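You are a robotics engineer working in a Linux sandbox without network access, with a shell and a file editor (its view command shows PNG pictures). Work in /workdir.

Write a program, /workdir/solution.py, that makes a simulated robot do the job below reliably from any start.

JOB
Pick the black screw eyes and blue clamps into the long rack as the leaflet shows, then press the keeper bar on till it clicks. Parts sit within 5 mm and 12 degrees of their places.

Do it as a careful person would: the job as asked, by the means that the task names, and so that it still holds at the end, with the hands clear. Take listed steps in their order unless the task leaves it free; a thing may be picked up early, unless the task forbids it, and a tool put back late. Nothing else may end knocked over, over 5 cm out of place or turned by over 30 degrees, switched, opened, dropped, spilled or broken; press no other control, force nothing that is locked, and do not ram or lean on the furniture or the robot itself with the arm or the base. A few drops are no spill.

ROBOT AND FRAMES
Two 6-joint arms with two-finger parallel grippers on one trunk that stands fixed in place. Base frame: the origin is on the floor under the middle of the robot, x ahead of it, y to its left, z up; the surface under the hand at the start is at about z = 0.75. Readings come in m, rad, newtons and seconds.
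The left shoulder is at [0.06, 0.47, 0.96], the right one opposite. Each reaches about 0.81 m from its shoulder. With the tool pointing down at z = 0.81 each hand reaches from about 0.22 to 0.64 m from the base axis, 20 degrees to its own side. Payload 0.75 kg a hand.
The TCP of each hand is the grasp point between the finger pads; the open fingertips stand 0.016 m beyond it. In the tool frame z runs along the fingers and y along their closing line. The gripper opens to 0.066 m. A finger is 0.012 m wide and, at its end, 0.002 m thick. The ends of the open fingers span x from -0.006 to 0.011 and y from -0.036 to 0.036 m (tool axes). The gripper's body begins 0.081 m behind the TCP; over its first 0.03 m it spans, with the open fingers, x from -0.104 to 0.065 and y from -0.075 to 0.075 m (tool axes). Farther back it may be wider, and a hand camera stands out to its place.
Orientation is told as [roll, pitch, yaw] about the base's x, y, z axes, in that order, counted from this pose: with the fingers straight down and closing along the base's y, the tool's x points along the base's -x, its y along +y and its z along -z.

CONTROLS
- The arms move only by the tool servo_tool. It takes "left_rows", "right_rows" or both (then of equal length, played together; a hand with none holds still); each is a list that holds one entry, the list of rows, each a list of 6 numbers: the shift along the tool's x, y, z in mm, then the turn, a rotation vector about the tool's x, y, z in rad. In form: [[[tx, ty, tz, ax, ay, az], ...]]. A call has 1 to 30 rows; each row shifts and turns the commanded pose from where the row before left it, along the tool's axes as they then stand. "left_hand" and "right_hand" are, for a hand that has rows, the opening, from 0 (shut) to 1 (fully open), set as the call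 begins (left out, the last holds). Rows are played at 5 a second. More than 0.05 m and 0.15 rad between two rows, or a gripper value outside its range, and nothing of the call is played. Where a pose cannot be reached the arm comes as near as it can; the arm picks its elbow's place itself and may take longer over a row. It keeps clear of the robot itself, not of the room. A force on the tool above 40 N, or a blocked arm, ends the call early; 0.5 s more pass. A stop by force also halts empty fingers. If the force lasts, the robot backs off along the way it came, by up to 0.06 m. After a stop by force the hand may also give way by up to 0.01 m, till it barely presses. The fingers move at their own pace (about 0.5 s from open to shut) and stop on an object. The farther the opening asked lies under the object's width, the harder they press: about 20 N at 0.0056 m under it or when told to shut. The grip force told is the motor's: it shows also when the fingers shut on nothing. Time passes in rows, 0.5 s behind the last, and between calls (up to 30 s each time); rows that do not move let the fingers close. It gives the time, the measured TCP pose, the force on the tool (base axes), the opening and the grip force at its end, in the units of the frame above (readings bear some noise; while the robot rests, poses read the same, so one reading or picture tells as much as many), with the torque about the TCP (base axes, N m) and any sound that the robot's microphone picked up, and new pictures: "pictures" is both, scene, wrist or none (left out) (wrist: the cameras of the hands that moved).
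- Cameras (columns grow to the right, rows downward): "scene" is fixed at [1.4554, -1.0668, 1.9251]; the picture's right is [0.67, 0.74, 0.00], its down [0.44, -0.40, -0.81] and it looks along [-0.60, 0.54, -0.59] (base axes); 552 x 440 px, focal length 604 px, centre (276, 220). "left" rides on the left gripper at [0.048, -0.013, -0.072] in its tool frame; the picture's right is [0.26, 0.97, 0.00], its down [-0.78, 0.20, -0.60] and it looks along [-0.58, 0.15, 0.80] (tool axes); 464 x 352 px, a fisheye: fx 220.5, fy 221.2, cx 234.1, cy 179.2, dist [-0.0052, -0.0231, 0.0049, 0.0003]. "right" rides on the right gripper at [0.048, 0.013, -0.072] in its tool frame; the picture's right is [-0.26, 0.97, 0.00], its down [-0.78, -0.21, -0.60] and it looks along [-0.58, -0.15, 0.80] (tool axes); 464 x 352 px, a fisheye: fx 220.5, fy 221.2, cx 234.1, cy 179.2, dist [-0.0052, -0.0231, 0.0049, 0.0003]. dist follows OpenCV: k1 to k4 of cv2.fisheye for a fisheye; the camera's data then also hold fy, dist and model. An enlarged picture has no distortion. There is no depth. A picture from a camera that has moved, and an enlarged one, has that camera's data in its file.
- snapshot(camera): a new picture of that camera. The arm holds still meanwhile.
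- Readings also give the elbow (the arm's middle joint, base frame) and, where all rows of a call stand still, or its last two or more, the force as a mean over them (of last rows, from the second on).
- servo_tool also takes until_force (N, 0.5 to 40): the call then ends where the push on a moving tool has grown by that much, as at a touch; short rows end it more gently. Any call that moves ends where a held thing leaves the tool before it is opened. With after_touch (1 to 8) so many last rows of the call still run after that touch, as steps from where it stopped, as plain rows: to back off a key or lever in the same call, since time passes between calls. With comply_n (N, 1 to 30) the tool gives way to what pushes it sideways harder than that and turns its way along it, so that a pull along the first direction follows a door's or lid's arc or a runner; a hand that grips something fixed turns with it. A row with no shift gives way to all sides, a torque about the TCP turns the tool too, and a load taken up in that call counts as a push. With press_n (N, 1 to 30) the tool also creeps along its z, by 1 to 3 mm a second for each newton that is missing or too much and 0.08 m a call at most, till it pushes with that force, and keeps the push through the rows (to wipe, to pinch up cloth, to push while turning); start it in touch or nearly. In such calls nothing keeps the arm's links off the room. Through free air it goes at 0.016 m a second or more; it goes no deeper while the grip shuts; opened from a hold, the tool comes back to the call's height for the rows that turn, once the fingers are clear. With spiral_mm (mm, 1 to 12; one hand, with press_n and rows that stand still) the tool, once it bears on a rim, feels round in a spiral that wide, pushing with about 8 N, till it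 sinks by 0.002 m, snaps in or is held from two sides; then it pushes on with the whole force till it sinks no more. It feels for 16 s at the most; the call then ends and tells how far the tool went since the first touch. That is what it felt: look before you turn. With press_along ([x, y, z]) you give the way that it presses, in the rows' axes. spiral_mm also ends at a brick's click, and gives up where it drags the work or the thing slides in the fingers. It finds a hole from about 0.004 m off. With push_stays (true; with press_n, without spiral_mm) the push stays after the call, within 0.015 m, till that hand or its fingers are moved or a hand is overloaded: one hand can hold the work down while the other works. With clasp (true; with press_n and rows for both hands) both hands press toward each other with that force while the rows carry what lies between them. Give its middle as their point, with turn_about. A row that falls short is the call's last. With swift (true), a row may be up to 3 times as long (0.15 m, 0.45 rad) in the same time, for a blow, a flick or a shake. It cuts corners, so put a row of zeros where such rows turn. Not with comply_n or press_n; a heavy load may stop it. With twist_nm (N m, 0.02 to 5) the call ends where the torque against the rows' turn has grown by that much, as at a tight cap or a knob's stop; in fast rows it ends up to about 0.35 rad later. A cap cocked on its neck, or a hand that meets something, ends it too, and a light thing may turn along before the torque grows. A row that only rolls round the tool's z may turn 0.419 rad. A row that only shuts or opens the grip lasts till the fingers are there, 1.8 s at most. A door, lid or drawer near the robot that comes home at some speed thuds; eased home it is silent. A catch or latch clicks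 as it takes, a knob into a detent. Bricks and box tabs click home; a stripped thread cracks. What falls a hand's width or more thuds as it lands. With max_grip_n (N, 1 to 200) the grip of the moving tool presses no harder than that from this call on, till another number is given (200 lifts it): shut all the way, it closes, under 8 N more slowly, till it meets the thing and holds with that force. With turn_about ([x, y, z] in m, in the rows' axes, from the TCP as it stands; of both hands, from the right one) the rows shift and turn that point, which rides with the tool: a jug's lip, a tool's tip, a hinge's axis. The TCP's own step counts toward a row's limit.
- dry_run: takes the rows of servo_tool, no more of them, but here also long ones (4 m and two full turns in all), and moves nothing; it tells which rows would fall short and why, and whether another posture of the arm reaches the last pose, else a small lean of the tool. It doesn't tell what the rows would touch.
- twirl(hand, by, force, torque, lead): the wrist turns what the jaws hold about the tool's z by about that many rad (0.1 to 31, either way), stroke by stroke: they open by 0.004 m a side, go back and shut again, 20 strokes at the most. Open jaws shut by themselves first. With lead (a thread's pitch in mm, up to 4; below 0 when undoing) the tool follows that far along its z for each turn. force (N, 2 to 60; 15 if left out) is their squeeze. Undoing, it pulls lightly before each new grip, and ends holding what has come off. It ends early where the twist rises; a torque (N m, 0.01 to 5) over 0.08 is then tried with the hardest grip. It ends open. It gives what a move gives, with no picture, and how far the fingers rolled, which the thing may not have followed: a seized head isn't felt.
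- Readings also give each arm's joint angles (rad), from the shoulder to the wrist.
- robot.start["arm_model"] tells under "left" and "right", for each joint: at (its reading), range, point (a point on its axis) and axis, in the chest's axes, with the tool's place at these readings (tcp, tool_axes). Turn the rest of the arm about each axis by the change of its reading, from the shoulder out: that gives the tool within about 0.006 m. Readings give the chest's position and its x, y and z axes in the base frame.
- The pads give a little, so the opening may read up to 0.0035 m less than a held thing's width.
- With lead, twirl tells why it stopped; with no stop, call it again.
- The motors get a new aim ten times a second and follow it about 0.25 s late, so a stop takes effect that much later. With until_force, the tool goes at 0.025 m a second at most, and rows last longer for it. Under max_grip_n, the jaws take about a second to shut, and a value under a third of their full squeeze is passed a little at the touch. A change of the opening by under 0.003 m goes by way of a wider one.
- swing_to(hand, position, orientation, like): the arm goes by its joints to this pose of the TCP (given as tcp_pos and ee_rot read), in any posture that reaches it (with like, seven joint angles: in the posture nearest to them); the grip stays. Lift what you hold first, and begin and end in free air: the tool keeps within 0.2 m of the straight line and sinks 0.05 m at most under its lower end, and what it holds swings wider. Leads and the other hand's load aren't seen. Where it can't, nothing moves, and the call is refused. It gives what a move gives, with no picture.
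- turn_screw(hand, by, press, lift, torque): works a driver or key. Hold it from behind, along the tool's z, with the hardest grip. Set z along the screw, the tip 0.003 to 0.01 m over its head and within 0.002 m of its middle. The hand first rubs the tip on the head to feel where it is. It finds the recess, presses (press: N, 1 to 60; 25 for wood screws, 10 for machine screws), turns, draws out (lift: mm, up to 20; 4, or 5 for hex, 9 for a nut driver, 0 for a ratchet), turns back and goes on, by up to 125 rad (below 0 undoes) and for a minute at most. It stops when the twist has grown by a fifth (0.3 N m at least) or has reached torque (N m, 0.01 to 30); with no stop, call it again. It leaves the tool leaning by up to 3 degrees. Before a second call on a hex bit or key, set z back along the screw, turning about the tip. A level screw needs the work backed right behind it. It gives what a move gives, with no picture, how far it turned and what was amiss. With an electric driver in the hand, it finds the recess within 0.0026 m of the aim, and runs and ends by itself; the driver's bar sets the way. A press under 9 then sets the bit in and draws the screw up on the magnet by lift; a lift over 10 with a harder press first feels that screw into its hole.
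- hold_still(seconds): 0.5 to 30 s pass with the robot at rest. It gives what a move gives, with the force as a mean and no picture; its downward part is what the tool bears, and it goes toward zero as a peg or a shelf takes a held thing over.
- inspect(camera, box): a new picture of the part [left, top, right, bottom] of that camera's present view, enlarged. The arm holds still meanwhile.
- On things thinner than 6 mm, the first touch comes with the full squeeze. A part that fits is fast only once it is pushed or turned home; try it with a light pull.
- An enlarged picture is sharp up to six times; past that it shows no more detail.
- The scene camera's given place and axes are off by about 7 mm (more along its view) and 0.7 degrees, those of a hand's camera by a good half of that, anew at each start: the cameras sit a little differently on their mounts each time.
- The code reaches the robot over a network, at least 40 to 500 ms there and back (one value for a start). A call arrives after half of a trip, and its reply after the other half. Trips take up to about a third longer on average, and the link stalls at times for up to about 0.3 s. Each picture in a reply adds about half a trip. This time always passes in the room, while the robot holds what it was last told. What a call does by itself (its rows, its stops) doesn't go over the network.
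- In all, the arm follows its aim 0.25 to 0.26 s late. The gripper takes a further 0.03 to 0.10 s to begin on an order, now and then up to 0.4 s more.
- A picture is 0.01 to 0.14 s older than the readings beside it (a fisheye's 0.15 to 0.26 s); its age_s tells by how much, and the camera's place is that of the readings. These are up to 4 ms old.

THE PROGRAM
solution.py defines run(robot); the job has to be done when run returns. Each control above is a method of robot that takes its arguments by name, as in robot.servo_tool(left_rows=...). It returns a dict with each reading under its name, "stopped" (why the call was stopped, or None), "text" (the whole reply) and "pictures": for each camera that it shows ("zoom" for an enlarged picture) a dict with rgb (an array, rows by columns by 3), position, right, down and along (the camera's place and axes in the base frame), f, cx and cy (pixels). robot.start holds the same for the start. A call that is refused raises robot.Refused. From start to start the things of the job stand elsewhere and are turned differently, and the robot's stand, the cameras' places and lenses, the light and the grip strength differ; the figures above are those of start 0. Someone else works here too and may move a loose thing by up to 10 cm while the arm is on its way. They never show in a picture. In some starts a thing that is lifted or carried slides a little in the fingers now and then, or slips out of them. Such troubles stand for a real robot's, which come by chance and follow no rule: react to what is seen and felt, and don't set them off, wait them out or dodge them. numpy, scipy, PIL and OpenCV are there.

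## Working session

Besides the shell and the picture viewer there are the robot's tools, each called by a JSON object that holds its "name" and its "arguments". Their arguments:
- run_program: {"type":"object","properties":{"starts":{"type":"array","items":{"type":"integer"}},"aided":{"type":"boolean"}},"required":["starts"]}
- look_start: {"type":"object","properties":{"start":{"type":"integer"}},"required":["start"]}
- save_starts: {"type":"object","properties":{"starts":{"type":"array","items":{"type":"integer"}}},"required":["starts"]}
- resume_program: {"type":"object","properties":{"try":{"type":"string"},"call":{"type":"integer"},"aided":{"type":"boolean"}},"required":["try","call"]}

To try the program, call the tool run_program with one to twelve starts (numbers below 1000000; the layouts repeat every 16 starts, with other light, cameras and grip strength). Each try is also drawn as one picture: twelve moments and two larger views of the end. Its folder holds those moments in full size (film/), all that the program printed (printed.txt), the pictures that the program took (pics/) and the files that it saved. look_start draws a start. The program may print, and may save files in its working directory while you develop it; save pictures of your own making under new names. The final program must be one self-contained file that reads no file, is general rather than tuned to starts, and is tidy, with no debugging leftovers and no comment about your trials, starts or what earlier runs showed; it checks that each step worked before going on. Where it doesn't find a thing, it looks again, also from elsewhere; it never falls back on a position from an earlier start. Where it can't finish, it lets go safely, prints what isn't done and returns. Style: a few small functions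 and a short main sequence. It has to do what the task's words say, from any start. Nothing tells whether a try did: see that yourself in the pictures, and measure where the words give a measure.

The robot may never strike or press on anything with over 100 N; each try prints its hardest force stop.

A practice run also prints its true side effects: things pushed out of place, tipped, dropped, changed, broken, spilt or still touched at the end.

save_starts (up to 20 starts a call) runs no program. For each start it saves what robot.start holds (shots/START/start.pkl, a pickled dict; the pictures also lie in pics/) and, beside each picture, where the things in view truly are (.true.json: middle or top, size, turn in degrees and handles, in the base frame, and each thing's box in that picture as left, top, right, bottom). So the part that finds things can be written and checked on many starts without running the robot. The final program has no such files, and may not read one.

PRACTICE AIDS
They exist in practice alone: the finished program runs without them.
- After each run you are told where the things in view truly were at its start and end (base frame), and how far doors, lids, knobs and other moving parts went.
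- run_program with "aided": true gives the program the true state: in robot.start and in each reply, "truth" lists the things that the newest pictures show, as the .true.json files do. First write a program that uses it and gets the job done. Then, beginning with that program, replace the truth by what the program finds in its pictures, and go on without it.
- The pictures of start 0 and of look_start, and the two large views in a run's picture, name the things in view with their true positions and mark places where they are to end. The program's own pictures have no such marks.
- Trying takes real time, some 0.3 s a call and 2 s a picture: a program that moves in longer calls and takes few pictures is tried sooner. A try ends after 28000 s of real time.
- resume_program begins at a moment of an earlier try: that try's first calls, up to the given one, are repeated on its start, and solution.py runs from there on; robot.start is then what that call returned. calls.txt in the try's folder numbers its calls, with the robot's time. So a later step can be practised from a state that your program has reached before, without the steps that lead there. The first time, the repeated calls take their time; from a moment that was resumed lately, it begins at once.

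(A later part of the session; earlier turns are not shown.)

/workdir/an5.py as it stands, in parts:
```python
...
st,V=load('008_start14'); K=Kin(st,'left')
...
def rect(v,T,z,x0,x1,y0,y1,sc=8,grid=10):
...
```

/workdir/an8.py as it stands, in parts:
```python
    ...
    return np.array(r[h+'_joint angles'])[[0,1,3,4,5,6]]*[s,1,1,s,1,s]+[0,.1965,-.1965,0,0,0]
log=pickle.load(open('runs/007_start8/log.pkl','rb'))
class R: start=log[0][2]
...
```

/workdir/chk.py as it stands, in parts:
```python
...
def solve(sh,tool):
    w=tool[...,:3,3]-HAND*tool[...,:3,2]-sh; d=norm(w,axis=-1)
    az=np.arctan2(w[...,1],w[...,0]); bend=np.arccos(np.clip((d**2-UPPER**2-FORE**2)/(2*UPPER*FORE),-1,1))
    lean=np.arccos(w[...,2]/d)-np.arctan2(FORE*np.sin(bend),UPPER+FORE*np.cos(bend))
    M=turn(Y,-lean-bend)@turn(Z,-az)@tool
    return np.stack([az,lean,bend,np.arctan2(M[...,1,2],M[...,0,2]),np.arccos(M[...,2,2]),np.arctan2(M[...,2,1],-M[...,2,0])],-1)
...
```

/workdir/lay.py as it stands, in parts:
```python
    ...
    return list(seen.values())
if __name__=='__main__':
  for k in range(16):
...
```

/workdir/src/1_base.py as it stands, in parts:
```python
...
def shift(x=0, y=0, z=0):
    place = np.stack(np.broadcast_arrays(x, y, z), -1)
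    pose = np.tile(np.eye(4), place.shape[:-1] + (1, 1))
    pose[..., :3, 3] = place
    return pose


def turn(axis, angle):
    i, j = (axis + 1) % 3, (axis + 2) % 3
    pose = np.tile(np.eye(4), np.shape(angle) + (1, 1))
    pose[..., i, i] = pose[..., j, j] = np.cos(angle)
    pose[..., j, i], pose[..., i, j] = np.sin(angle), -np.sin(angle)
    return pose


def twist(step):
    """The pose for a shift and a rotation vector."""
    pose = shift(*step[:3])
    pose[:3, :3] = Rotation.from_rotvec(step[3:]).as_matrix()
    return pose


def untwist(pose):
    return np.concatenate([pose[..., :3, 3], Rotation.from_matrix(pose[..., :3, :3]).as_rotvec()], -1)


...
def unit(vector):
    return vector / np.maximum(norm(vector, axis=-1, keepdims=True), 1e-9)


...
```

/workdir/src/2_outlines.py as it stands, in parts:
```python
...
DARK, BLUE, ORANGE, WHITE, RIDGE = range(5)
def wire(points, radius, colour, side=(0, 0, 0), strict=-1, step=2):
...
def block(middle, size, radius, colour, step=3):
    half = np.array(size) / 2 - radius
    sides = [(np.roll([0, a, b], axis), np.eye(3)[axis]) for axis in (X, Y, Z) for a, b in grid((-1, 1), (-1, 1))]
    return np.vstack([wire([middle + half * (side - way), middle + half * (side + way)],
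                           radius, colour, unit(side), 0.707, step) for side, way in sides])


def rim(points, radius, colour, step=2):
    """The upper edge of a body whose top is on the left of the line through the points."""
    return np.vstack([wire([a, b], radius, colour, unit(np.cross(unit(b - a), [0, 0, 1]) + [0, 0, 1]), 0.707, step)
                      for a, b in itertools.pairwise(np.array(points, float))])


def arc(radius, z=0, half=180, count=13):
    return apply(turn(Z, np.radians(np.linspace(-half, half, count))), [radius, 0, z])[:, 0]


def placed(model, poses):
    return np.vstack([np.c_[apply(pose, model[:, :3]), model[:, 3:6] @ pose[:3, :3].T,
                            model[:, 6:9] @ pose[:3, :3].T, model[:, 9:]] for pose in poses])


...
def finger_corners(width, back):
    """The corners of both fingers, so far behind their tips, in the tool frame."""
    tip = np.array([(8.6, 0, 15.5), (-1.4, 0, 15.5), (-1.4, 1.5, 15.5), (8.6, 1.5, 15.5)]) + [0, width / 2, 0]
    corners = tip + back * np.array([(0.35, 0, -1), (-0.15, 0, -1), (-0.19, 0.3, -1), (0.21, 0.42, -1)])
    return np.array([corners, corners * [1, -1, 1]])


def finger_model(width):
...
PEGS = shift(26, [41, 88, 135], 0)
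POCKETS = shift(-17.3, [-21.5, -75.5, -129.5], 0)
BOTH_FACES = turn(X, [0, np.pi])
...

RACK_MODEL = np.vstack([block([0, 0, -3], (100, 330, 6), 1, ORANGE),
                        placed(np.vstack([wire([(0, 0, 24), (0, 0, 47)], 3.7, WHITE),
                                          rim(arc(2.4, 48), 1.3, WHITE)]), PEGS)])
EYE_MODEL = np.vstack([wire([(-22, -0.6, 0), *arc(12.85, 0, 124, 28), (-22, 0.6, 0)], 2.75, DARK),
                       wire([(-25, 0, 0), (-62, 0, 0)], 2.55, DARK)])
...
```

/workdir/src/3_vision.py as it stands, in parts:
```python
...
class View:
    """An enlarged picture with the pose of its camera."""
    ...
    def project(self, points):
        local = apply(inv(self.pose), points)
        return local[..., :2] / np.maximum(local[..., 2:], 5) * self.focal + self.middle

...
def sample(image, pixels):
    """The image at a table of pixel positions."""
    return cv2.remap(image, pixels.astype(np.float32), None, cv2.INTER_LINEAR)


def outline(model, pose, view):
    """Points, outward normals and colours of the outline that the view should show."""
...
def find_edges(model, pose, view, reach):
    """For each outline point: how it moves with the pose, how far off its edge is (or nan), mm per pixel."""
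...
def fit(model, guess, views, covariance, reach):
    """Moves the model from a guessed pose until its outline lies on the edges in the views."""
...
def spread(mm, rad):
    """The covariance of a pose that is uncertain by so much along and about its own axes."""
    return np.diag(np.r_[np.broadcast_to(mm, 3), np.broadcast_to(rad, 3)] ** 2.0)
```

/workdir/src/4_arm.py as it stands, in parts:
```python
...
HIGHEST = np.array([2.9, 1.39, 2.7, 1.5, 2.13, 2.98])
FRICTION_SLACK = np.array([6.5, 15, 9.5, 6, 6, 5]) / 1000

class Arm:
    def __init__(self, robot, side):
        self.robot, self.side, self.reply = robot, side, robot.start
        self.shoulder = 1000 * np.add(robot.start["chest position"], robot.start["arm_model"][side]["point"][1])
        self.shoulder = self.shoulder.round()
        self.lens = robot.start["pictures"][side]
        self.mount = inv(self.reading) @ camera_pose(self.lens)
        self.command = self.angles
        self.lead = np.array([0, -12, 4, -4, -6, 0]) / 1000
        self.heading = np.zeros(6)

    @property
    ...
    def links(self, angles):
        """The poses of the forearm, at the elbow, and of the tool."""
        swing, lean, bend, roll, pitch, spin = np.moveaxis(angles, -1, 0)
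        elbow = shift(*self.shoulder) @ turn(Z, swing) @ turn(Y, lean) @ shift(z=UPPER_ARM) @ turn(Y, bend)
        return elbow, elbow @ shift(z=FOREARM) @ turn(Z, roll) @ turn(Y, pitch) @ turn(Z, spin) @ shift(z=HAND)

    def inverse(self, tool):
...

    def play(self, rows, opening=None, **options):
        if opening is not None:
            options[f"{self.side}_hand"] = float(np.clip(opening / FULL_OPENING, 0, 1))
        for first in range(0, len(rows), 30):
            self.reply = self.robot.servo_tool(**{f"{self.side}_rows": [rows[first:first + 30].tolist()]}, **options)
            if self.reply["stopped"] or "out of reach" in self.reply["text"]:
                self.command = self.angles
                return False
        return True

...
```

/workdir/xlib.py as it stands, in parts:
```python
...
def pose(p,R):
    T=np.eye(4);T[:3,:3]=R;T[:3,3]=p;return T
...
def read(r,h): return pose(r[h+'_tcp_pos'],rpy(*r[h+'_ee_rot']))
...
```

View /workdir/tmp/a.png

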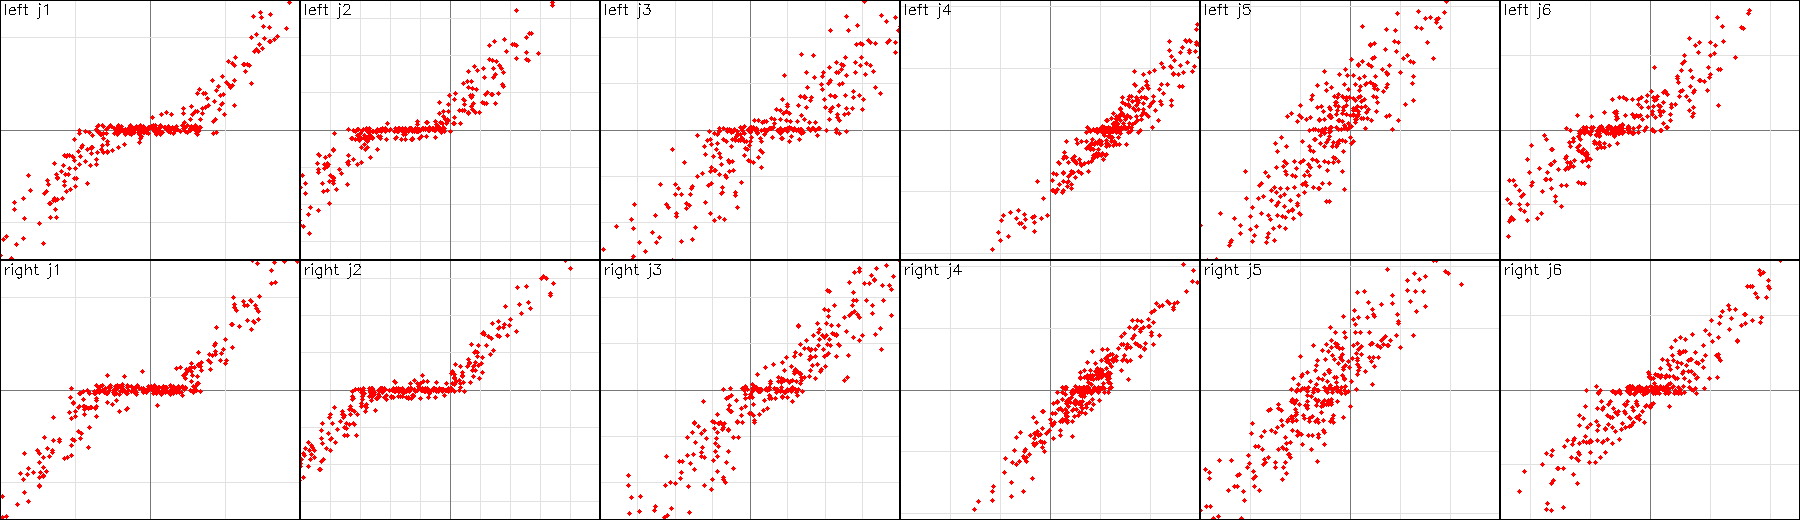

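```bash
cd /workdir
python - <<'E'
import re
s=open('src/4_arm.py').read()
s=s.replace('FRICTION_SLACK = np.array([6.5, 15, 9.5, 6, 6, 5]) / 1000','FRICTION_SLACK = np.array([5.3, 13, 6.5, 1.5, 1, 4.5]) / 1000\nDROOP = np.array([0, -14, -3, 0, -4, 0]) / 1000')
s=s.replace('''        self.command = self.angles
        self.lead = np.array([0, -12, 4, -4, -6, 0]) / 1000
        self.heading = np.zeros(6)
''','''        self.command, self.lead, self.heading = self.angles + DROOP, DROOP, np.zeros(6)
        self.errors = errors
''').replace('def __init__(self, robot, side):','def __init__(self, robot, side, errors):')
s=s.replace('''                self.command = self.angles
''','''                self.command, self.lead = self.angles + DROOP, DROOP
''')
s=s.replace('''    def play(self''','''    def misreading(self, angles):
        """How far the joints truly stand from their readings: by offset, by sag and by scale."""
        _, lean, bend, roll, pitch, _ = np.moveaxis(angles, -1, 0)
        out, up = np.sin(lean + bend), np.cos(lean + bend)
        elbow = 0.3 * out + 0.08 * (out * np.cos(pitch) + up * np.cos(roll) * np.sin(pitch))
        levers = np.stack([0 * out, elbow + 0.3 * np.sin(lean), elbow, -0.08 * out * np.sin(roll) * np.sin(pitch),
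                           0.08 * (up * np.sin(pitch) + out * np.cos(roll) * np.cos(pitch)), 0 * out], -1)
        return self.errors[0] + self.errors[1] * levers + self.errors[2] * (angles - [0, 0.8, 0.8, 0, 1.3, 0])

    def tool_at(self, angles):
        return self.links(angles + self.misreading(angles))[1]

    def camera_at(self, angles):
        return self.tool_at(angles) @ self.mount @ twist(self.errors[3])

    def angles_for(self, tool):
        true = self.inverse(tool)
        return true - self.misreading(true - self.misreading(true))

    @property
    def tool(self):
        return self.tool_at(self.angles)

    def play(self''')
open('src/4_arm.py','w').write(s)
E
cat > off.py <<'E'
import glob,pickle,sys
for f in sorted(glob.glob('/workdir/src/*.py')): exec(compile(open(f).read(),f,'exec'))
np.set_printoptions(suppress=True,linewidth=220,precision=2)
def load(run):
    d=glob.glob(f'/workdir/runs/{run}')[0]; log=pickle.load(open(d+'/log.pkl','rb'))
    fs=iter(sorted(glob.glob(d+'/pics/*_zoom.png'),key=lambda f:int(f.split('/')[-1].split('_')[0])))
    for n,k,r in log:
        if n=='inspect':
            f=next(fs); r['pictures']['zoom']['rgb']=cv2.imread(f)[...,::-1]; r['file']=f
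    return log
def draw(view,items,sc=1.0,text=''):
    im=cv2.resize(np.clip(view.rgb[...,::-1]*(0.6+0.6*view.clear[...,None]),0,255).astype(np.uint8),None,fx=sc,fy=sc,interpolation=cv2.INTER_CUBIC)
    for model,T in items:
        P,N,kind=outline(model,T,view); e=find_edges(model,T,view,1.5)
        for u,g in zip(view.project(P) if len(P) else [],np.abs(e[:,6])<np.hypot(e[:,7],0.35)):
            cv2.circle(im,tuple(np.round(((u+0.5)*sc-0.5)*16).astype(int).tolist()),12,(0,255,0) if g else (255,0,255),-1,cv2.LINE_AA,4)
    cv2.putText(im,str(text),(3,14),0,0.5,(255,255,255),1)
    return im
def sheet(ims,cols,out='/workdir/tmp/a.png'):
    ims=list(ims)+[ims[0]*0]*(-len(ims)%cols); cv2.imwrite(out,np.vstack([np.hstack(ims[i:i+cols]) for i in range(0,len(ims),cols)]))
def show(T): return np.r_[T[:3,3],Rotation.from_matrix(T[:3,:3]).as_euler('ZYX',degrees=True)].round(1)
E
cat > an9.py <<'E'
from off import *
SIG=np.array([[.025,.025,.025,.04,.04,.04],[0,.03,.03,.25,.25,0],[.008,.015,.015,.015,.015,.003],[4,4,4,.007,.007,.007]])
def test(run,mode,q):
    log=load(run)
    class R: start=log[0][2]
    x=np.zeros(51); P=np.diag(np.r_[5,5,.03,SIG.ravel(),SIG.ravel()]**2)
    arms={h:Arm(R,h,e) for h,e in zip(('left','right'),x[3:].reshape(2,4,6))}
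    t=[t for t in R.start['truth'] if t['name']=='peg rack'][0]; x[:3]=t['centre'][0]*1e3,t['centre'][1]*1e3,np.radians(t['yaw']+90)
    rack=lambda:shift(x[0],x[1],767)@turn(Z,x[2]); out=[]; cnt={'left':0,'right':0}
    for n,k,r in log[1:]:
        if n!='inspect':
            for a in arms.values(): a.reply=r
            continue
        a=arms[k['camera']]; v=View(r['pictures']['zoom']); cnt[a.side]+=1
        ang=a.angles*(1-mode)+mode*a.inverse(v.pose@inv(a.mount))
        i=3 if a.side=='left' else 27; P[i:i+6,i:i+6]+=np.eye(6)*q**2
        seen=lambda:inv(a.camera_at(ang))@rack(); E=inv(seen()); J=np.zeros((6,51))
        for i in range(51): x[i]+=1e-5; J[:,i]=untwist(E@seen())/1e-5; x[i]-=1e-5
        v.pose=a.camera_at(ang); S=J@P@J.T+spread(.15,.0005)
        e=find_edges(RACK_MODEL,rack(),v,4)[:,6]
        f=fit(RACK_MODEL,rack(),[v],S,np.clip(2+2.5*np.sqrt(np.trace(S[:3,:3])),3,25))
        if f.matched>25:
            G=P@J.T@inv(S); x+=G@untwist(inv(rack())@f.pose); P-=G@(S-f.covariance)@G.T
            if cnt[a.side]>8 and cnt[a.side]<26: out.append(np.nanpercentile(abs(e),75))
    return np.mean(out).round(3)
for mode,q in ((0,0),(0.5,0),(1,0),(0,.0003),(0,.001)): print(mode,q,[test(f'007_start{k}',mode,q).item() for k in (14,7,8)])
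E
python an9.py
```

```text
0 0 [0.491, 0.6, 0.752]
0.5 0 [0.436, 0.593, 0.74]
1 0 [0.457, 0.647, 0.758]
0 0.0003 [0.551, 0.655, 0.806]
0 0.001 [0.677, 0.658, 1.011]
```

```bash
cd /workdir; cat > an10.py <<'E'
from an5 import *
cv2.imwrite('tmp/a.png',np.hstack([rect(V[i],W,4,-55,20,-105,-45,10,5) for i in (15,20)]+[rect(V[13],W,8,-45,48.75,50,125,8,5)]))
E
python an10.py
```

```text
(no output)
```

View /workdir/tmp/a.png

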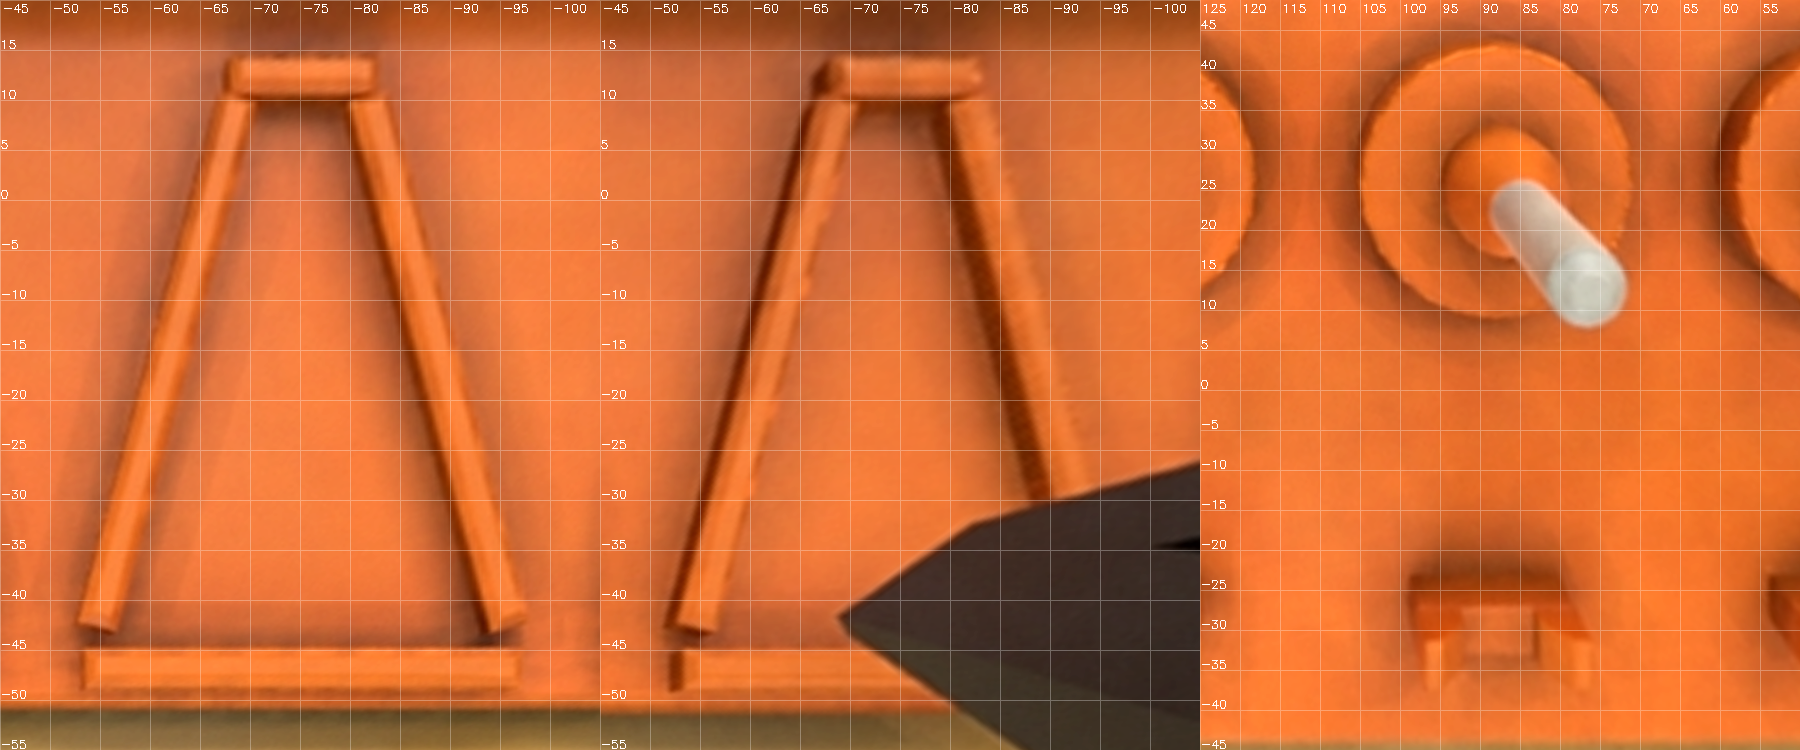

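```bash
cd /workdir; cat > an11.py <<'E'
from off import *
SIG=np.array([[.025,.025,.025,.04,.04,.04],[1e-4,.03,.03,.25,.25,1e-4],[.008,.015,.015,.015,.015,.003],[4,4,4,.007,.007,.007]])
def ridge(points,step=3):
    return np.vstack([wire([a,b],0,RIDGE,np.cross(unit(b-a),[0,0,1]),0.3,step) for a,b in itertools.pairwise(np.array(points,float))])
names='pegx pegy pitch pegr top disc discz kx ky kpitch w wz ang yo W L r'.split()
g0=np.array([26,88,47,3.7,48,17,8,-17.3,-75.3,54,1.7,4,14.7,13.65,100,330,1]); gs=np.array([2,2,1,1,2,1,1,2,2,1,1,1,1,1,.3,.3,1])
def rackm(g):
    px,py,pp,pr,top,dr,dz,kx,ky,kp,w,wz,ang,yo,W,L,r=g
    wall=lambda l:np.vstack([ridge([(-l,-w,wz),(l,-w,wz)]),ridge([(l,w,wz),(-l,w,wz)])])
    pocket=np.vstack([placed(wall(24),[shift(y=s*yo)@turn(Z,-s*np.radians(ang)) for s in(1,-1)]),placed(wall(18),[shift(-29.5)@turn(Z,np.pi/2)]),placed(wall(4.5),[shift(29.5)@turn(Z,np.pi/2)])])
    B=block([0,0,-3],(100,330,6),1,ORANGE); B[:,:3]+=np.sign(B[:,6:9])*(np.array([W-100,L-330,0])/2-(r-1)); B[:,9]=r
    return np.vstack([B,placed(np.vstack([wire([(0,0,24),(0,0,47)],pr,WHITE),placed(rim(arc(2.4,0),1.3,WHITE),[shift(z=top)]),ridge(arc(dr,dz,count=25),9)]),shift(px,py+pp*np.array([-1,0,1]))),placed(pocket,shift(kx,ky+kp*np.array([-1,0,1])))])
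f0=np.array([8.6,-1.4,1.5,.35,-.15,-.19,.21,.3,.42,0,0,0]); fs=np.array([.01,1,1,.1,.1,.1,.1,.1,.1,1,1,.1])
def fingm(g,w):
    a1,a2,t,s1,s2,s3,s4,u3,u4,gap,dx,ds=g; rows=[]
    for sign in(1,-1):
        tip=(np.array([(a1,0,15.5),(a2,0,15.5),(a2,t,15.5),(a1,t,15.5)])+[dx*sign,w/2+gap,0])*[1,sign,1]; root=tip+26*(np.array([(s1,0,-1),(s2,0,-1),(s3,u3,-1),(s4,u4,-1)])+[ds*sign,0,0])*[1,sign,1]
        for i,side in enumerate([(1,-1,0.3),(-1,-1,0.3),(-1,1,0.7),(1,1,0.7)]): rows.append(wire([tip[i],root[i]],0,DARK,unit(np.multiply(side,[1,sign,1])),0.65,norm(tip[i]-root[i])/14))
        rows.append(wire(tip[:2],0,DARK,unit([0,-sign,1]),0.7,(a1-a2)/5)); rows.append(wire(tip[2:],0,DARK,unit([0,sign,1.4]),0.7,(a1-a2)/5))
    return np.vstack(rows)
G=np.r_[g0,f0]; G0=G.copy(); GS=np.r_[gs,fs]; NG=len(G); sets=[]
for runs in (['007_start14','008_start14'],['007_start7','010_start7'],['007_start8','010_start8']):
    x=np.zeros(51); V=[]; arms=None
    for run in runs:
        log=load(run)
        class R: start=log[0][2]
        arms=arms or {h:Arm(R,h,e) for h,e in zip(('left','right'),x[3:].reshape(2,4,6))}
        t=[t for t in R.start['truth'] if t['name']=='peg rack'][0]; x[:3]=t['centre'][0]*1e3,t['centre'][1]*1e3,np.radians(t['yaw']+90)
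        for n,k,r in log[1:]:
            if n!='inspect':
                for a in arms.values(): a.reply=r
            elif k['camera']!='scene': a=arms[k['camera']]; v=View(r['pictures']['zoom']); v.rgb=v.rgb; V.append((v,a,a.angles,a.width))
    sets.append([x,x.copy(),V])
XS=np.r_[1,1,.01,SIG.ravel(),SIG.ravel()]
def jac(x,fn):
    E=inv(fn()); J=np.zeros((6,51))
    for i in range(51): x[i]+=1e-5; J[:,i]=untwist(E@fn())/1e-5; x[i]-=1e-5
    return J
JJ={}
for si,(x,x0,V) in enumerate(sets):
    P=np.diag(XS**2); rack=lambda:shift(x[0],x[1],767)@turn(Z,x[2])
    for vi,(v,a,ang,w) in enumerate(V):
        for mi,(M,where) in enumerate(((RACK_MODEL,rack),(finger_model(w),lambda:a.tool_at(ang)))):
            J=JJ[si,vi,mi]=jac(x,lambda:inv(a.camera_at(ang))@where()); v.pose=a.camera_at(ang); S=J@P@J.T+spread(.3,.001)
            f=fit(M,where(),[v],S,np.clip(2+2.5*np.sqrt(np.trace(S[:3,:3])),3,25))
            if f.matched>25 and (mi==0 or vi%30>3): K=P@J.T@inv(S); x+=K@untwist(inv(where())@f.pose); P-=K@(S-f.covariance)@K.T
for it in range(4):
    N=NG+51*len(sets); sig=np.r_[GS,np.tile(XS,len(sets))]; H=np.diag(1/sig**2); b=-np.r_[G-G0,np.concatenate([x-x0 for x,x0,_ in sets])]/sig**2; res={}
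    def der(fn): M=fn(G); return M,np.stack([fn(G+1e-4*e)-M for e in np.eye(NG)],-1)/1e-4
    RM=der(lambda G:rackm(G[:17])); FM={}
    for si,(x,x0,V) in enumerate(sets):
        for vi,(v,a,ang,w) in enumerate(V):
            v.pose=a.camera_at(ang); w=round(w*4)/4
            if w not in FM: FM[w]=der(lambda G:fingm(G[17:],w))
            for mi,((M,D),T) in enumerate(((RM,shift(x[0],x[1],767)@turn(Z,x[2])),(FM[w],a.tool_at(ang)))):
                M=M.copy(); M[:,11]+=np.arange(len(M))/1e4; P,Nn,c=outline(M,T,v)
                if len(P)<10: continue
                e=find_edges(M,T,v,1.5); ok=np.isfinite(e[:,6]); idx=np.round(c%1*1e4).astype(int)[ok]; e=e[ok]; noise=np.hypot(e[:,7],.35)
                A=np.zeros((len(e),N)); A[:,:NG]=np.einsum('ni,nig->ng',e[:,:3],D[idx,:3])+D[idx,9]; A[:,NG+51*si:NG+51*si+51]=e[:,:6]@JJ[si,vi,mi]
                wt=1/(1+(e[:,6]/noise)**2)/noise**2*(0.15 if mi and w>65 else 1); Mo=e[:,:6]; C=inv(Mo.T*wt@Mo+inv(spread(.25,.0007) if mi==0 else spread(.03,.0003))); AM=A.T*wt@Mo
                H+=A.T*wt@A-AM@C@AM.T; b+=A.T*wt@e[:,6]-AM@C@(Mo.T*wt@e[:,6])
                for cc in np.unique(c.astype(int)): res.setdefault(int(cc),[]).extend((e[:,6]/noise)[c[ok].astype(int)==cc])
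    d=np.linalg.solve(H,b); G+=d[:NG]
    for si,(x,_,_) in enumerate(sets): x+=d[NG+51*si:NG+51*si+51]
    print({k:(len(r),np.median(r).round(2).item(),np.median(np.abs(r)).round(2).item()) for k,r in res.items()})
print(dict(zip(names,G[:17].round(2).tolist())),G[17:])
for x,_,_ in sets: print(x[21:27]*[1,1,1,1e3,1e3,1e3],x[45:]*[1,1,1,1e3,1e3,1e3])
x,_,V=sets[0]
sheet([draw(v,[(rackm(G[:17]),shift(x[0],x[1],767)@turn(Z,x[2])),(fingm(G[17:],w),a.tool_at(ang))],1.25) for v,a,ang,w in [V[i] for i in (26,28,57,73,75,80)]],3)
E
time python an11.py
```

```text
{2: (39800, 0.02, 0.18), 3: (6118, 0.08, 0.23), 4: (39260, -0.18, 0.5), 0: (11412, -0.07, 0.23)}
{2: (39792, 0.02, 0.17), 3: (6193, 0.05, 0.23), 4: (39790, -0.09, 0.34), 0: (11377, -0.1, 0.26)}
{2: (39789, 0.02, 0.18), 3: (6198, 0.05, 0.23), 4: (39870, -0.06, 0.33), 0: (11011, -0.09, 0.27)}
{2: (39784, 0.02, 0.18), 3: (6202, 0.05, 0.23), 4: (39922, -0.05, 0.33), 0: (11231, -0.1, 0.27)}
{'pegx': 25.99, 'pegy': 87.93, 'pitch': 46.95, 'pegr': 3.73, 'top': 47.28, 'disc': 16.63, 'discz': 6.88, 'kx': -16.81, 'ky': -75.83, 'kpitch': 53.94, 'w': 1.55, 'wz': 3.16, 'ang': 15.07, 'yo': 13.86, 'W': 100.65, 'L': 330.35, 'r': 2.93} [ 8.6  -1.89 -0.05  0.32 -0.16 -0.19  0.2   0.3   0.45  0.21 -0.07 -0.  ]
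[ 3.41  0.06 -2.03  8.47 -5.22  0.45] [ 1.43  4.43  5.35  7.51 -5.71  2.66]
[-5.11  1.8  -0.88 -5.46  7.77  2.01] [ 0.7  -3.46 -1.33  5.11 -9.48 -4.05]
[-4.17 -4.25 -4.9   3.78  8.16  0.07] [ 0.22 -2.88  1.84 -0.88 -5.06 11.32]
real	0m18.706s
user	0m24.682s
sys	0m0.775s
```

View /workdir/tmp/a.png

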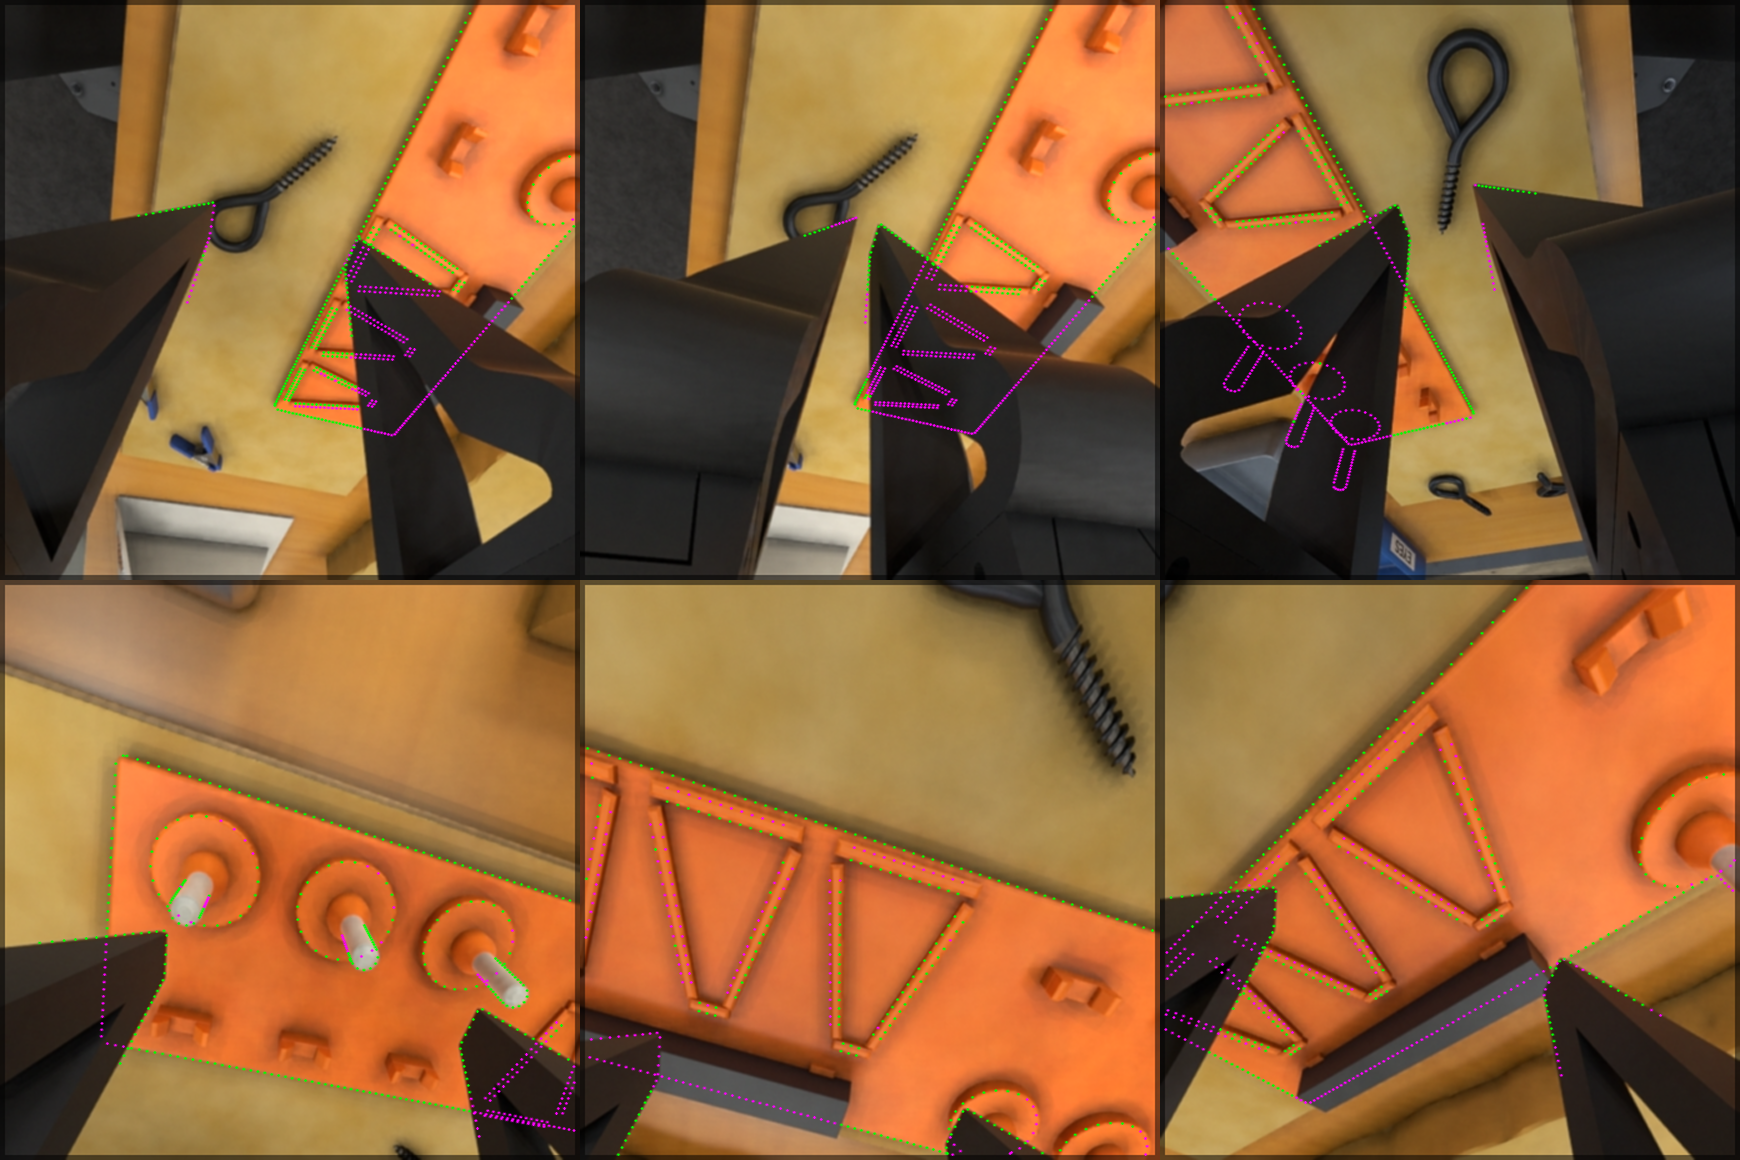

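```bash
cd /workdir; python - <<'E'
s=open('an11.py').read()
s=s.replace("0,0,0]); fs=np.array([.01,1,1,.1,.1,.1,.1,.1,.1,1,1,.1])","0,0.03,0.03]); fs=np.array([1,1,.2,.1,.1,.1,.1,.1,.1,1,.1,.1])")
s=s.replace("[dx*sign,w/2+gap,0]","[0,w/2+gap,0]").replace("np.array([(s1,0,-1),(s2,0,-1),(s3,u3,-1),(s4,u4,-1)])+[ds*sign,0,0]","np.array([(s1,dx,-1),(s2,ds,-1),(s3,u3,-1),(s4,u4,-1)])")
s=s.replace("range(4):\n    N=","range(7):\n    N=").replace("(26,28,57,73,75,80)]],3)","(26,29,57)]],3)").replace("gs=np.array([2,2,1,1,2,1,1,2,2,1,1,1,1,1,.3,.3,1])","gs=np.array([2,2,1,1,2,1,1,2,2,1,1,1,1,1,.003,.003,1])")
open('an11.py','w').write(s)
E
python an11.py | tail -5
```

```text
{2: (39802, 0.04, 0.19), 3: (6189, 0.05, 0.22), 4: (39922, -0.05, 0.33), 0: (11405, -0.08, 0.19)}
{'pegx': 25.99, 'pegy': 87.96, 'pitch': 46.92, 'pegr': 3.72, 'top': 47.41, 'disc': 16.62, 'discz': 7.03, 'kx': -16.72, 'ky': -75.84, 'kpitch': 53.98, 'w': 1.55, 'wz': 3.23, 'ang': 15.07, 'yo': 13.86, 'W': 100.0, 'L': 330.0, 'r': 2.06} [ 8.36 -1.4   1.35  0.28 -0.36 -0.19  0.21  0.3   0.43 -0.18  0.04  0.1 ]
[ 3.4  -0.32 -1.45  8.3  -5.18  0.41] [ 1.42  4.18  5.72  7.39 -3.08 -2.37]
[-5.18  1.39 -0.11 -5.    7.96  1.9 ] [ 0.72 -3.91 -0.78  4.93 -8.16 -6.94]
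[-3.95 -4.79 -4.17  3.78  5.89  3.05] [ 0.31 -3.34  2.46 -0.88 -3.97  9.1 ]
```

View /workdir/tmp/a.png

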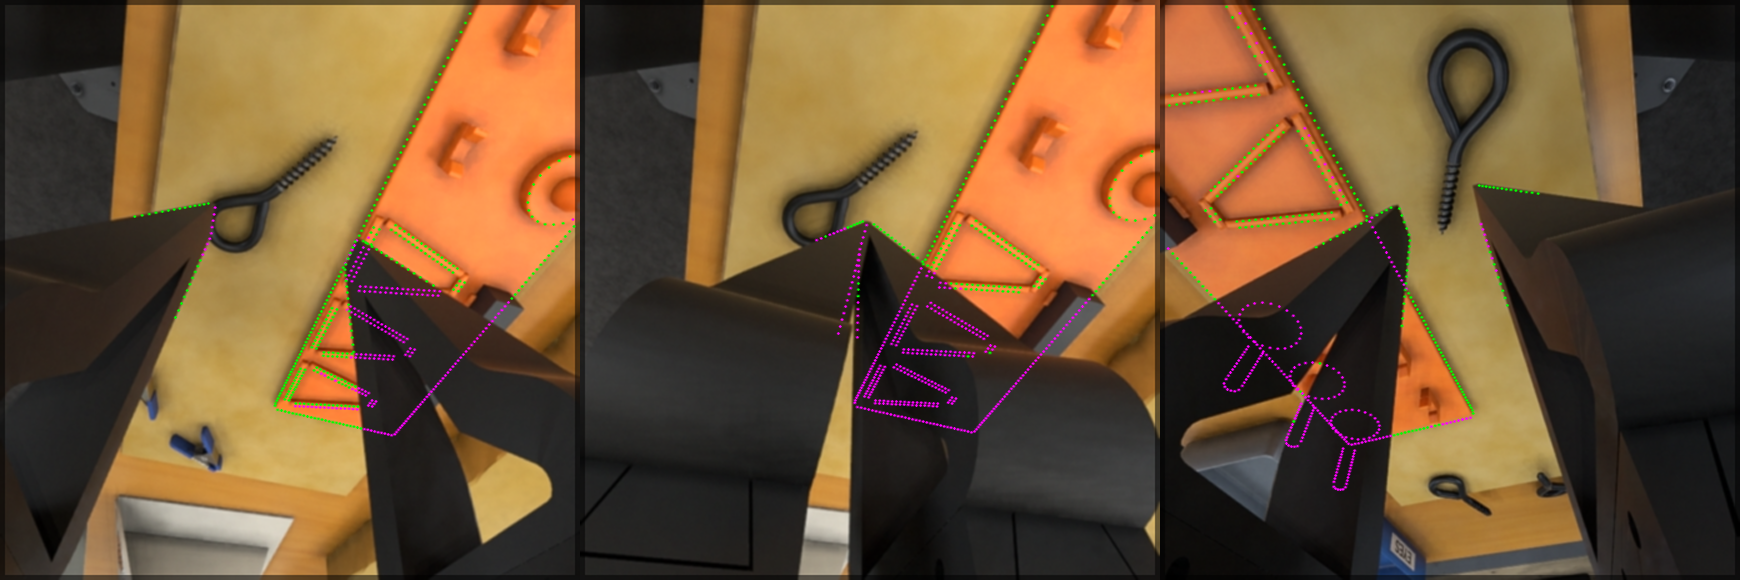

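```bash
cd /workdir; python - <<'E'
s=open('src/2_outlines.py').read()
a=s.index('def rim('); b=s.index('def arc(')
s=s[:a]+'''def rim(points, colour, step=3):
    """The edge of a level face that lies to the left of the line through the points."""
    return np.vstack([wire([a, b], 0, colour, np.cross(unit(b - a), [0, 0, 1]), 0.3, step)
                      for a, b in itertools.pairwise(np.array(points, float))])


def wall(length):
    return placed(rim([(-length / 2, -1.55, 3.2), (length / 2, -1.55, 3.2)], RIDGE), turn(Z, [0, np.pi]))


'''+s[b:]
s=s.replace('''[(8.6, 0, 15.5), (-1.4, 0, 15.5), (-1.4, 1.5, 15.5), (8.6, 1.5, 15.5)]) + [0, width / 2, 0]''','''[(8.4, 0, 0), (-1.4, 0, 0), (-1.4, 1.4, 0), (8.4, 1.4, 0)]) + [0, width / 2 - 0.2, 15.5]''')
s=s.replace('[(0.35, 0, -1), (-0.15, 0, -1), (-0.19, 0.3, -1), (0.21, 0.42, -1)]','[(0.28, 0.04, -1), (-0.36, 0.1, -1), (-0.19, 0.3, -1), (0.21, 0.43, -1)]')
s=s.replace('shift(-17.3, [-21.5, -75.5, -129.5], 0)','shift(-16.7, [-21.85, -75.85, -129.85], 0)')
a=s.index('RACK_MODEL ='); b=s.index('EYE_MODEL')
s=s[:a]+'''PEG_MODEL = np.vstack([wire([(0, 0, 24), (0, 0, 47)], 3.7, WHITE), rim(arc(16.6, 7, count=25), RIDGE, 5)])
POCKET_MODEL = np.vstack([placed(wall(48), shift(y=[13.9, -13.9]) @ turn(Z, [-0.263, 0.263])),
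                          placed(wall(36), [shift(-29.5) @ turn(Z, np.pi / 2)])])
RACK_MODEL = np.vstack([block([0, 0, -3], (100, 330, 6), 2, ORANGE),
                        placed(PEG_MODEL, PEGS), placed(POCKET_MODEL, POCKETS)])
'''+s[b:]
open('src/2_outlines.py','w').write(s)
E
cat > an12.py <<'E'
from off import *
SIG=np.array([[.025,.025,.025,.04,.04,.04],[0,.03,.03,.25,.25,0],[.008,.015,.015,.015,.015,.003],[4,4,4,.007,.007,.007]])
def prep(run):
    log=load(run)
    class R: start=log[0][2]
    x=np.zeros(51); P=np.diag(np.r_[1,1,.01,SIG.ravel(),SIG.ravel()]**2)
    arms={h:Arm(R,h,e) for h,e in zip(('left','right'),x[3:].reshape(2,4,6))}
    t=[t for t in R.start['truth'] if t['name']=='peg rack'][0]; x[:3]=t['centre'][0]*1e3,t['centre'][1]*1e3,np.radians(t['yaw']+90)
    rack=lambda:shift(x[0],x[1],767)@turn(Z,x[2]); V=[]
    for n,k,r in log[1:]:
        if n!='inspect':
            for a in arms.values(): a.reply=r
            continue
        a=arms[k['camera']]; v=View(r['pictures']['zoom']); ang=a.angles; v.a=a; v.ang=ang; V.append(v)
        seen=lambda:inv(a.camera_at(ang))@rack(); E=inv(seen()); J=np.zeros((6,51))
        for i in range(51): x[i]+=1e-5; J[:,i]=untwist(E@seen())/1e-5; x[i]-=1e-5
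        v.pose=a.camera_at(ang); S=J@P@J.T+spread(.3,.001)
        f=fit(RACK_MODEL,rack(),[v],S,np.clip(2+2.5*np.sqrt(np.trace(S[:3,:3])),3,25))
        if f.matched>60: G=P@J.T@inv(S); x+=G@untwist(inv(rack())@f.pose); P-=G@(S-f.covariance)@G.T
    for v in V: v.pose=v.a.camera_at(v.ang)
    return V,rack()
def rect(v,z,x0,x1,y0,y1,sc=1,g=20):
    XX,YY=np.meshgrid(np.arange(x1,x0,-1/sc),np.arange(y1,y0,-1/sc),indexing='ij')
    im=np.clip(sample(v.rgb,v.project(np.c_[XX.ravel(),YY.ravel(),np.full(XX.size,z)]).reshape(*XX.shape,2))[...,::-1]*1.2,0,255).astype(np.uint8); o=im.copy()
    for x in range(x0,x1,g): r=int((x1-x)*sc); cv2.line(o,(0,r),(9999,r),(255,)*3); [cv2.putText(m,str(x),(0,r-2),0,0.4,(255,)*3) for m in(o,im)]
    for y in range(y0,y1,50): c=int((y1-y)*sc); cv2.line(o,(c,0),(c,9999),(255,)*3); [cv2.putText(m,str(y),(c,12),0,0.4,(255,)*3) for m in(o,im)]
    return cv2.addWeighted(im,.75,o,.25,0)
if __name__=='__main__':
    V,W=prep('010_start7'); V4,_=prep('010_start4')
    sheet([rect(V[0],790,460,640,-350,200,1.6),rect(V[13],790,460,640,-350,200,1.6),rect(V4[15],790,460,640,-250,300,1.6),rect(V4[15],750,460,640,-250,300,1.6),rect(V4[14],790,460,640,-250,300,1.6),rect(V4[14],750,460,640,-250,300,1.6),rect(V4[2],790,460,640,-250,300,1.6),rect(V4[2],750,460,640,-250,300,1.6)],2)
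E
python an12.py
```

```text
(no output)
```

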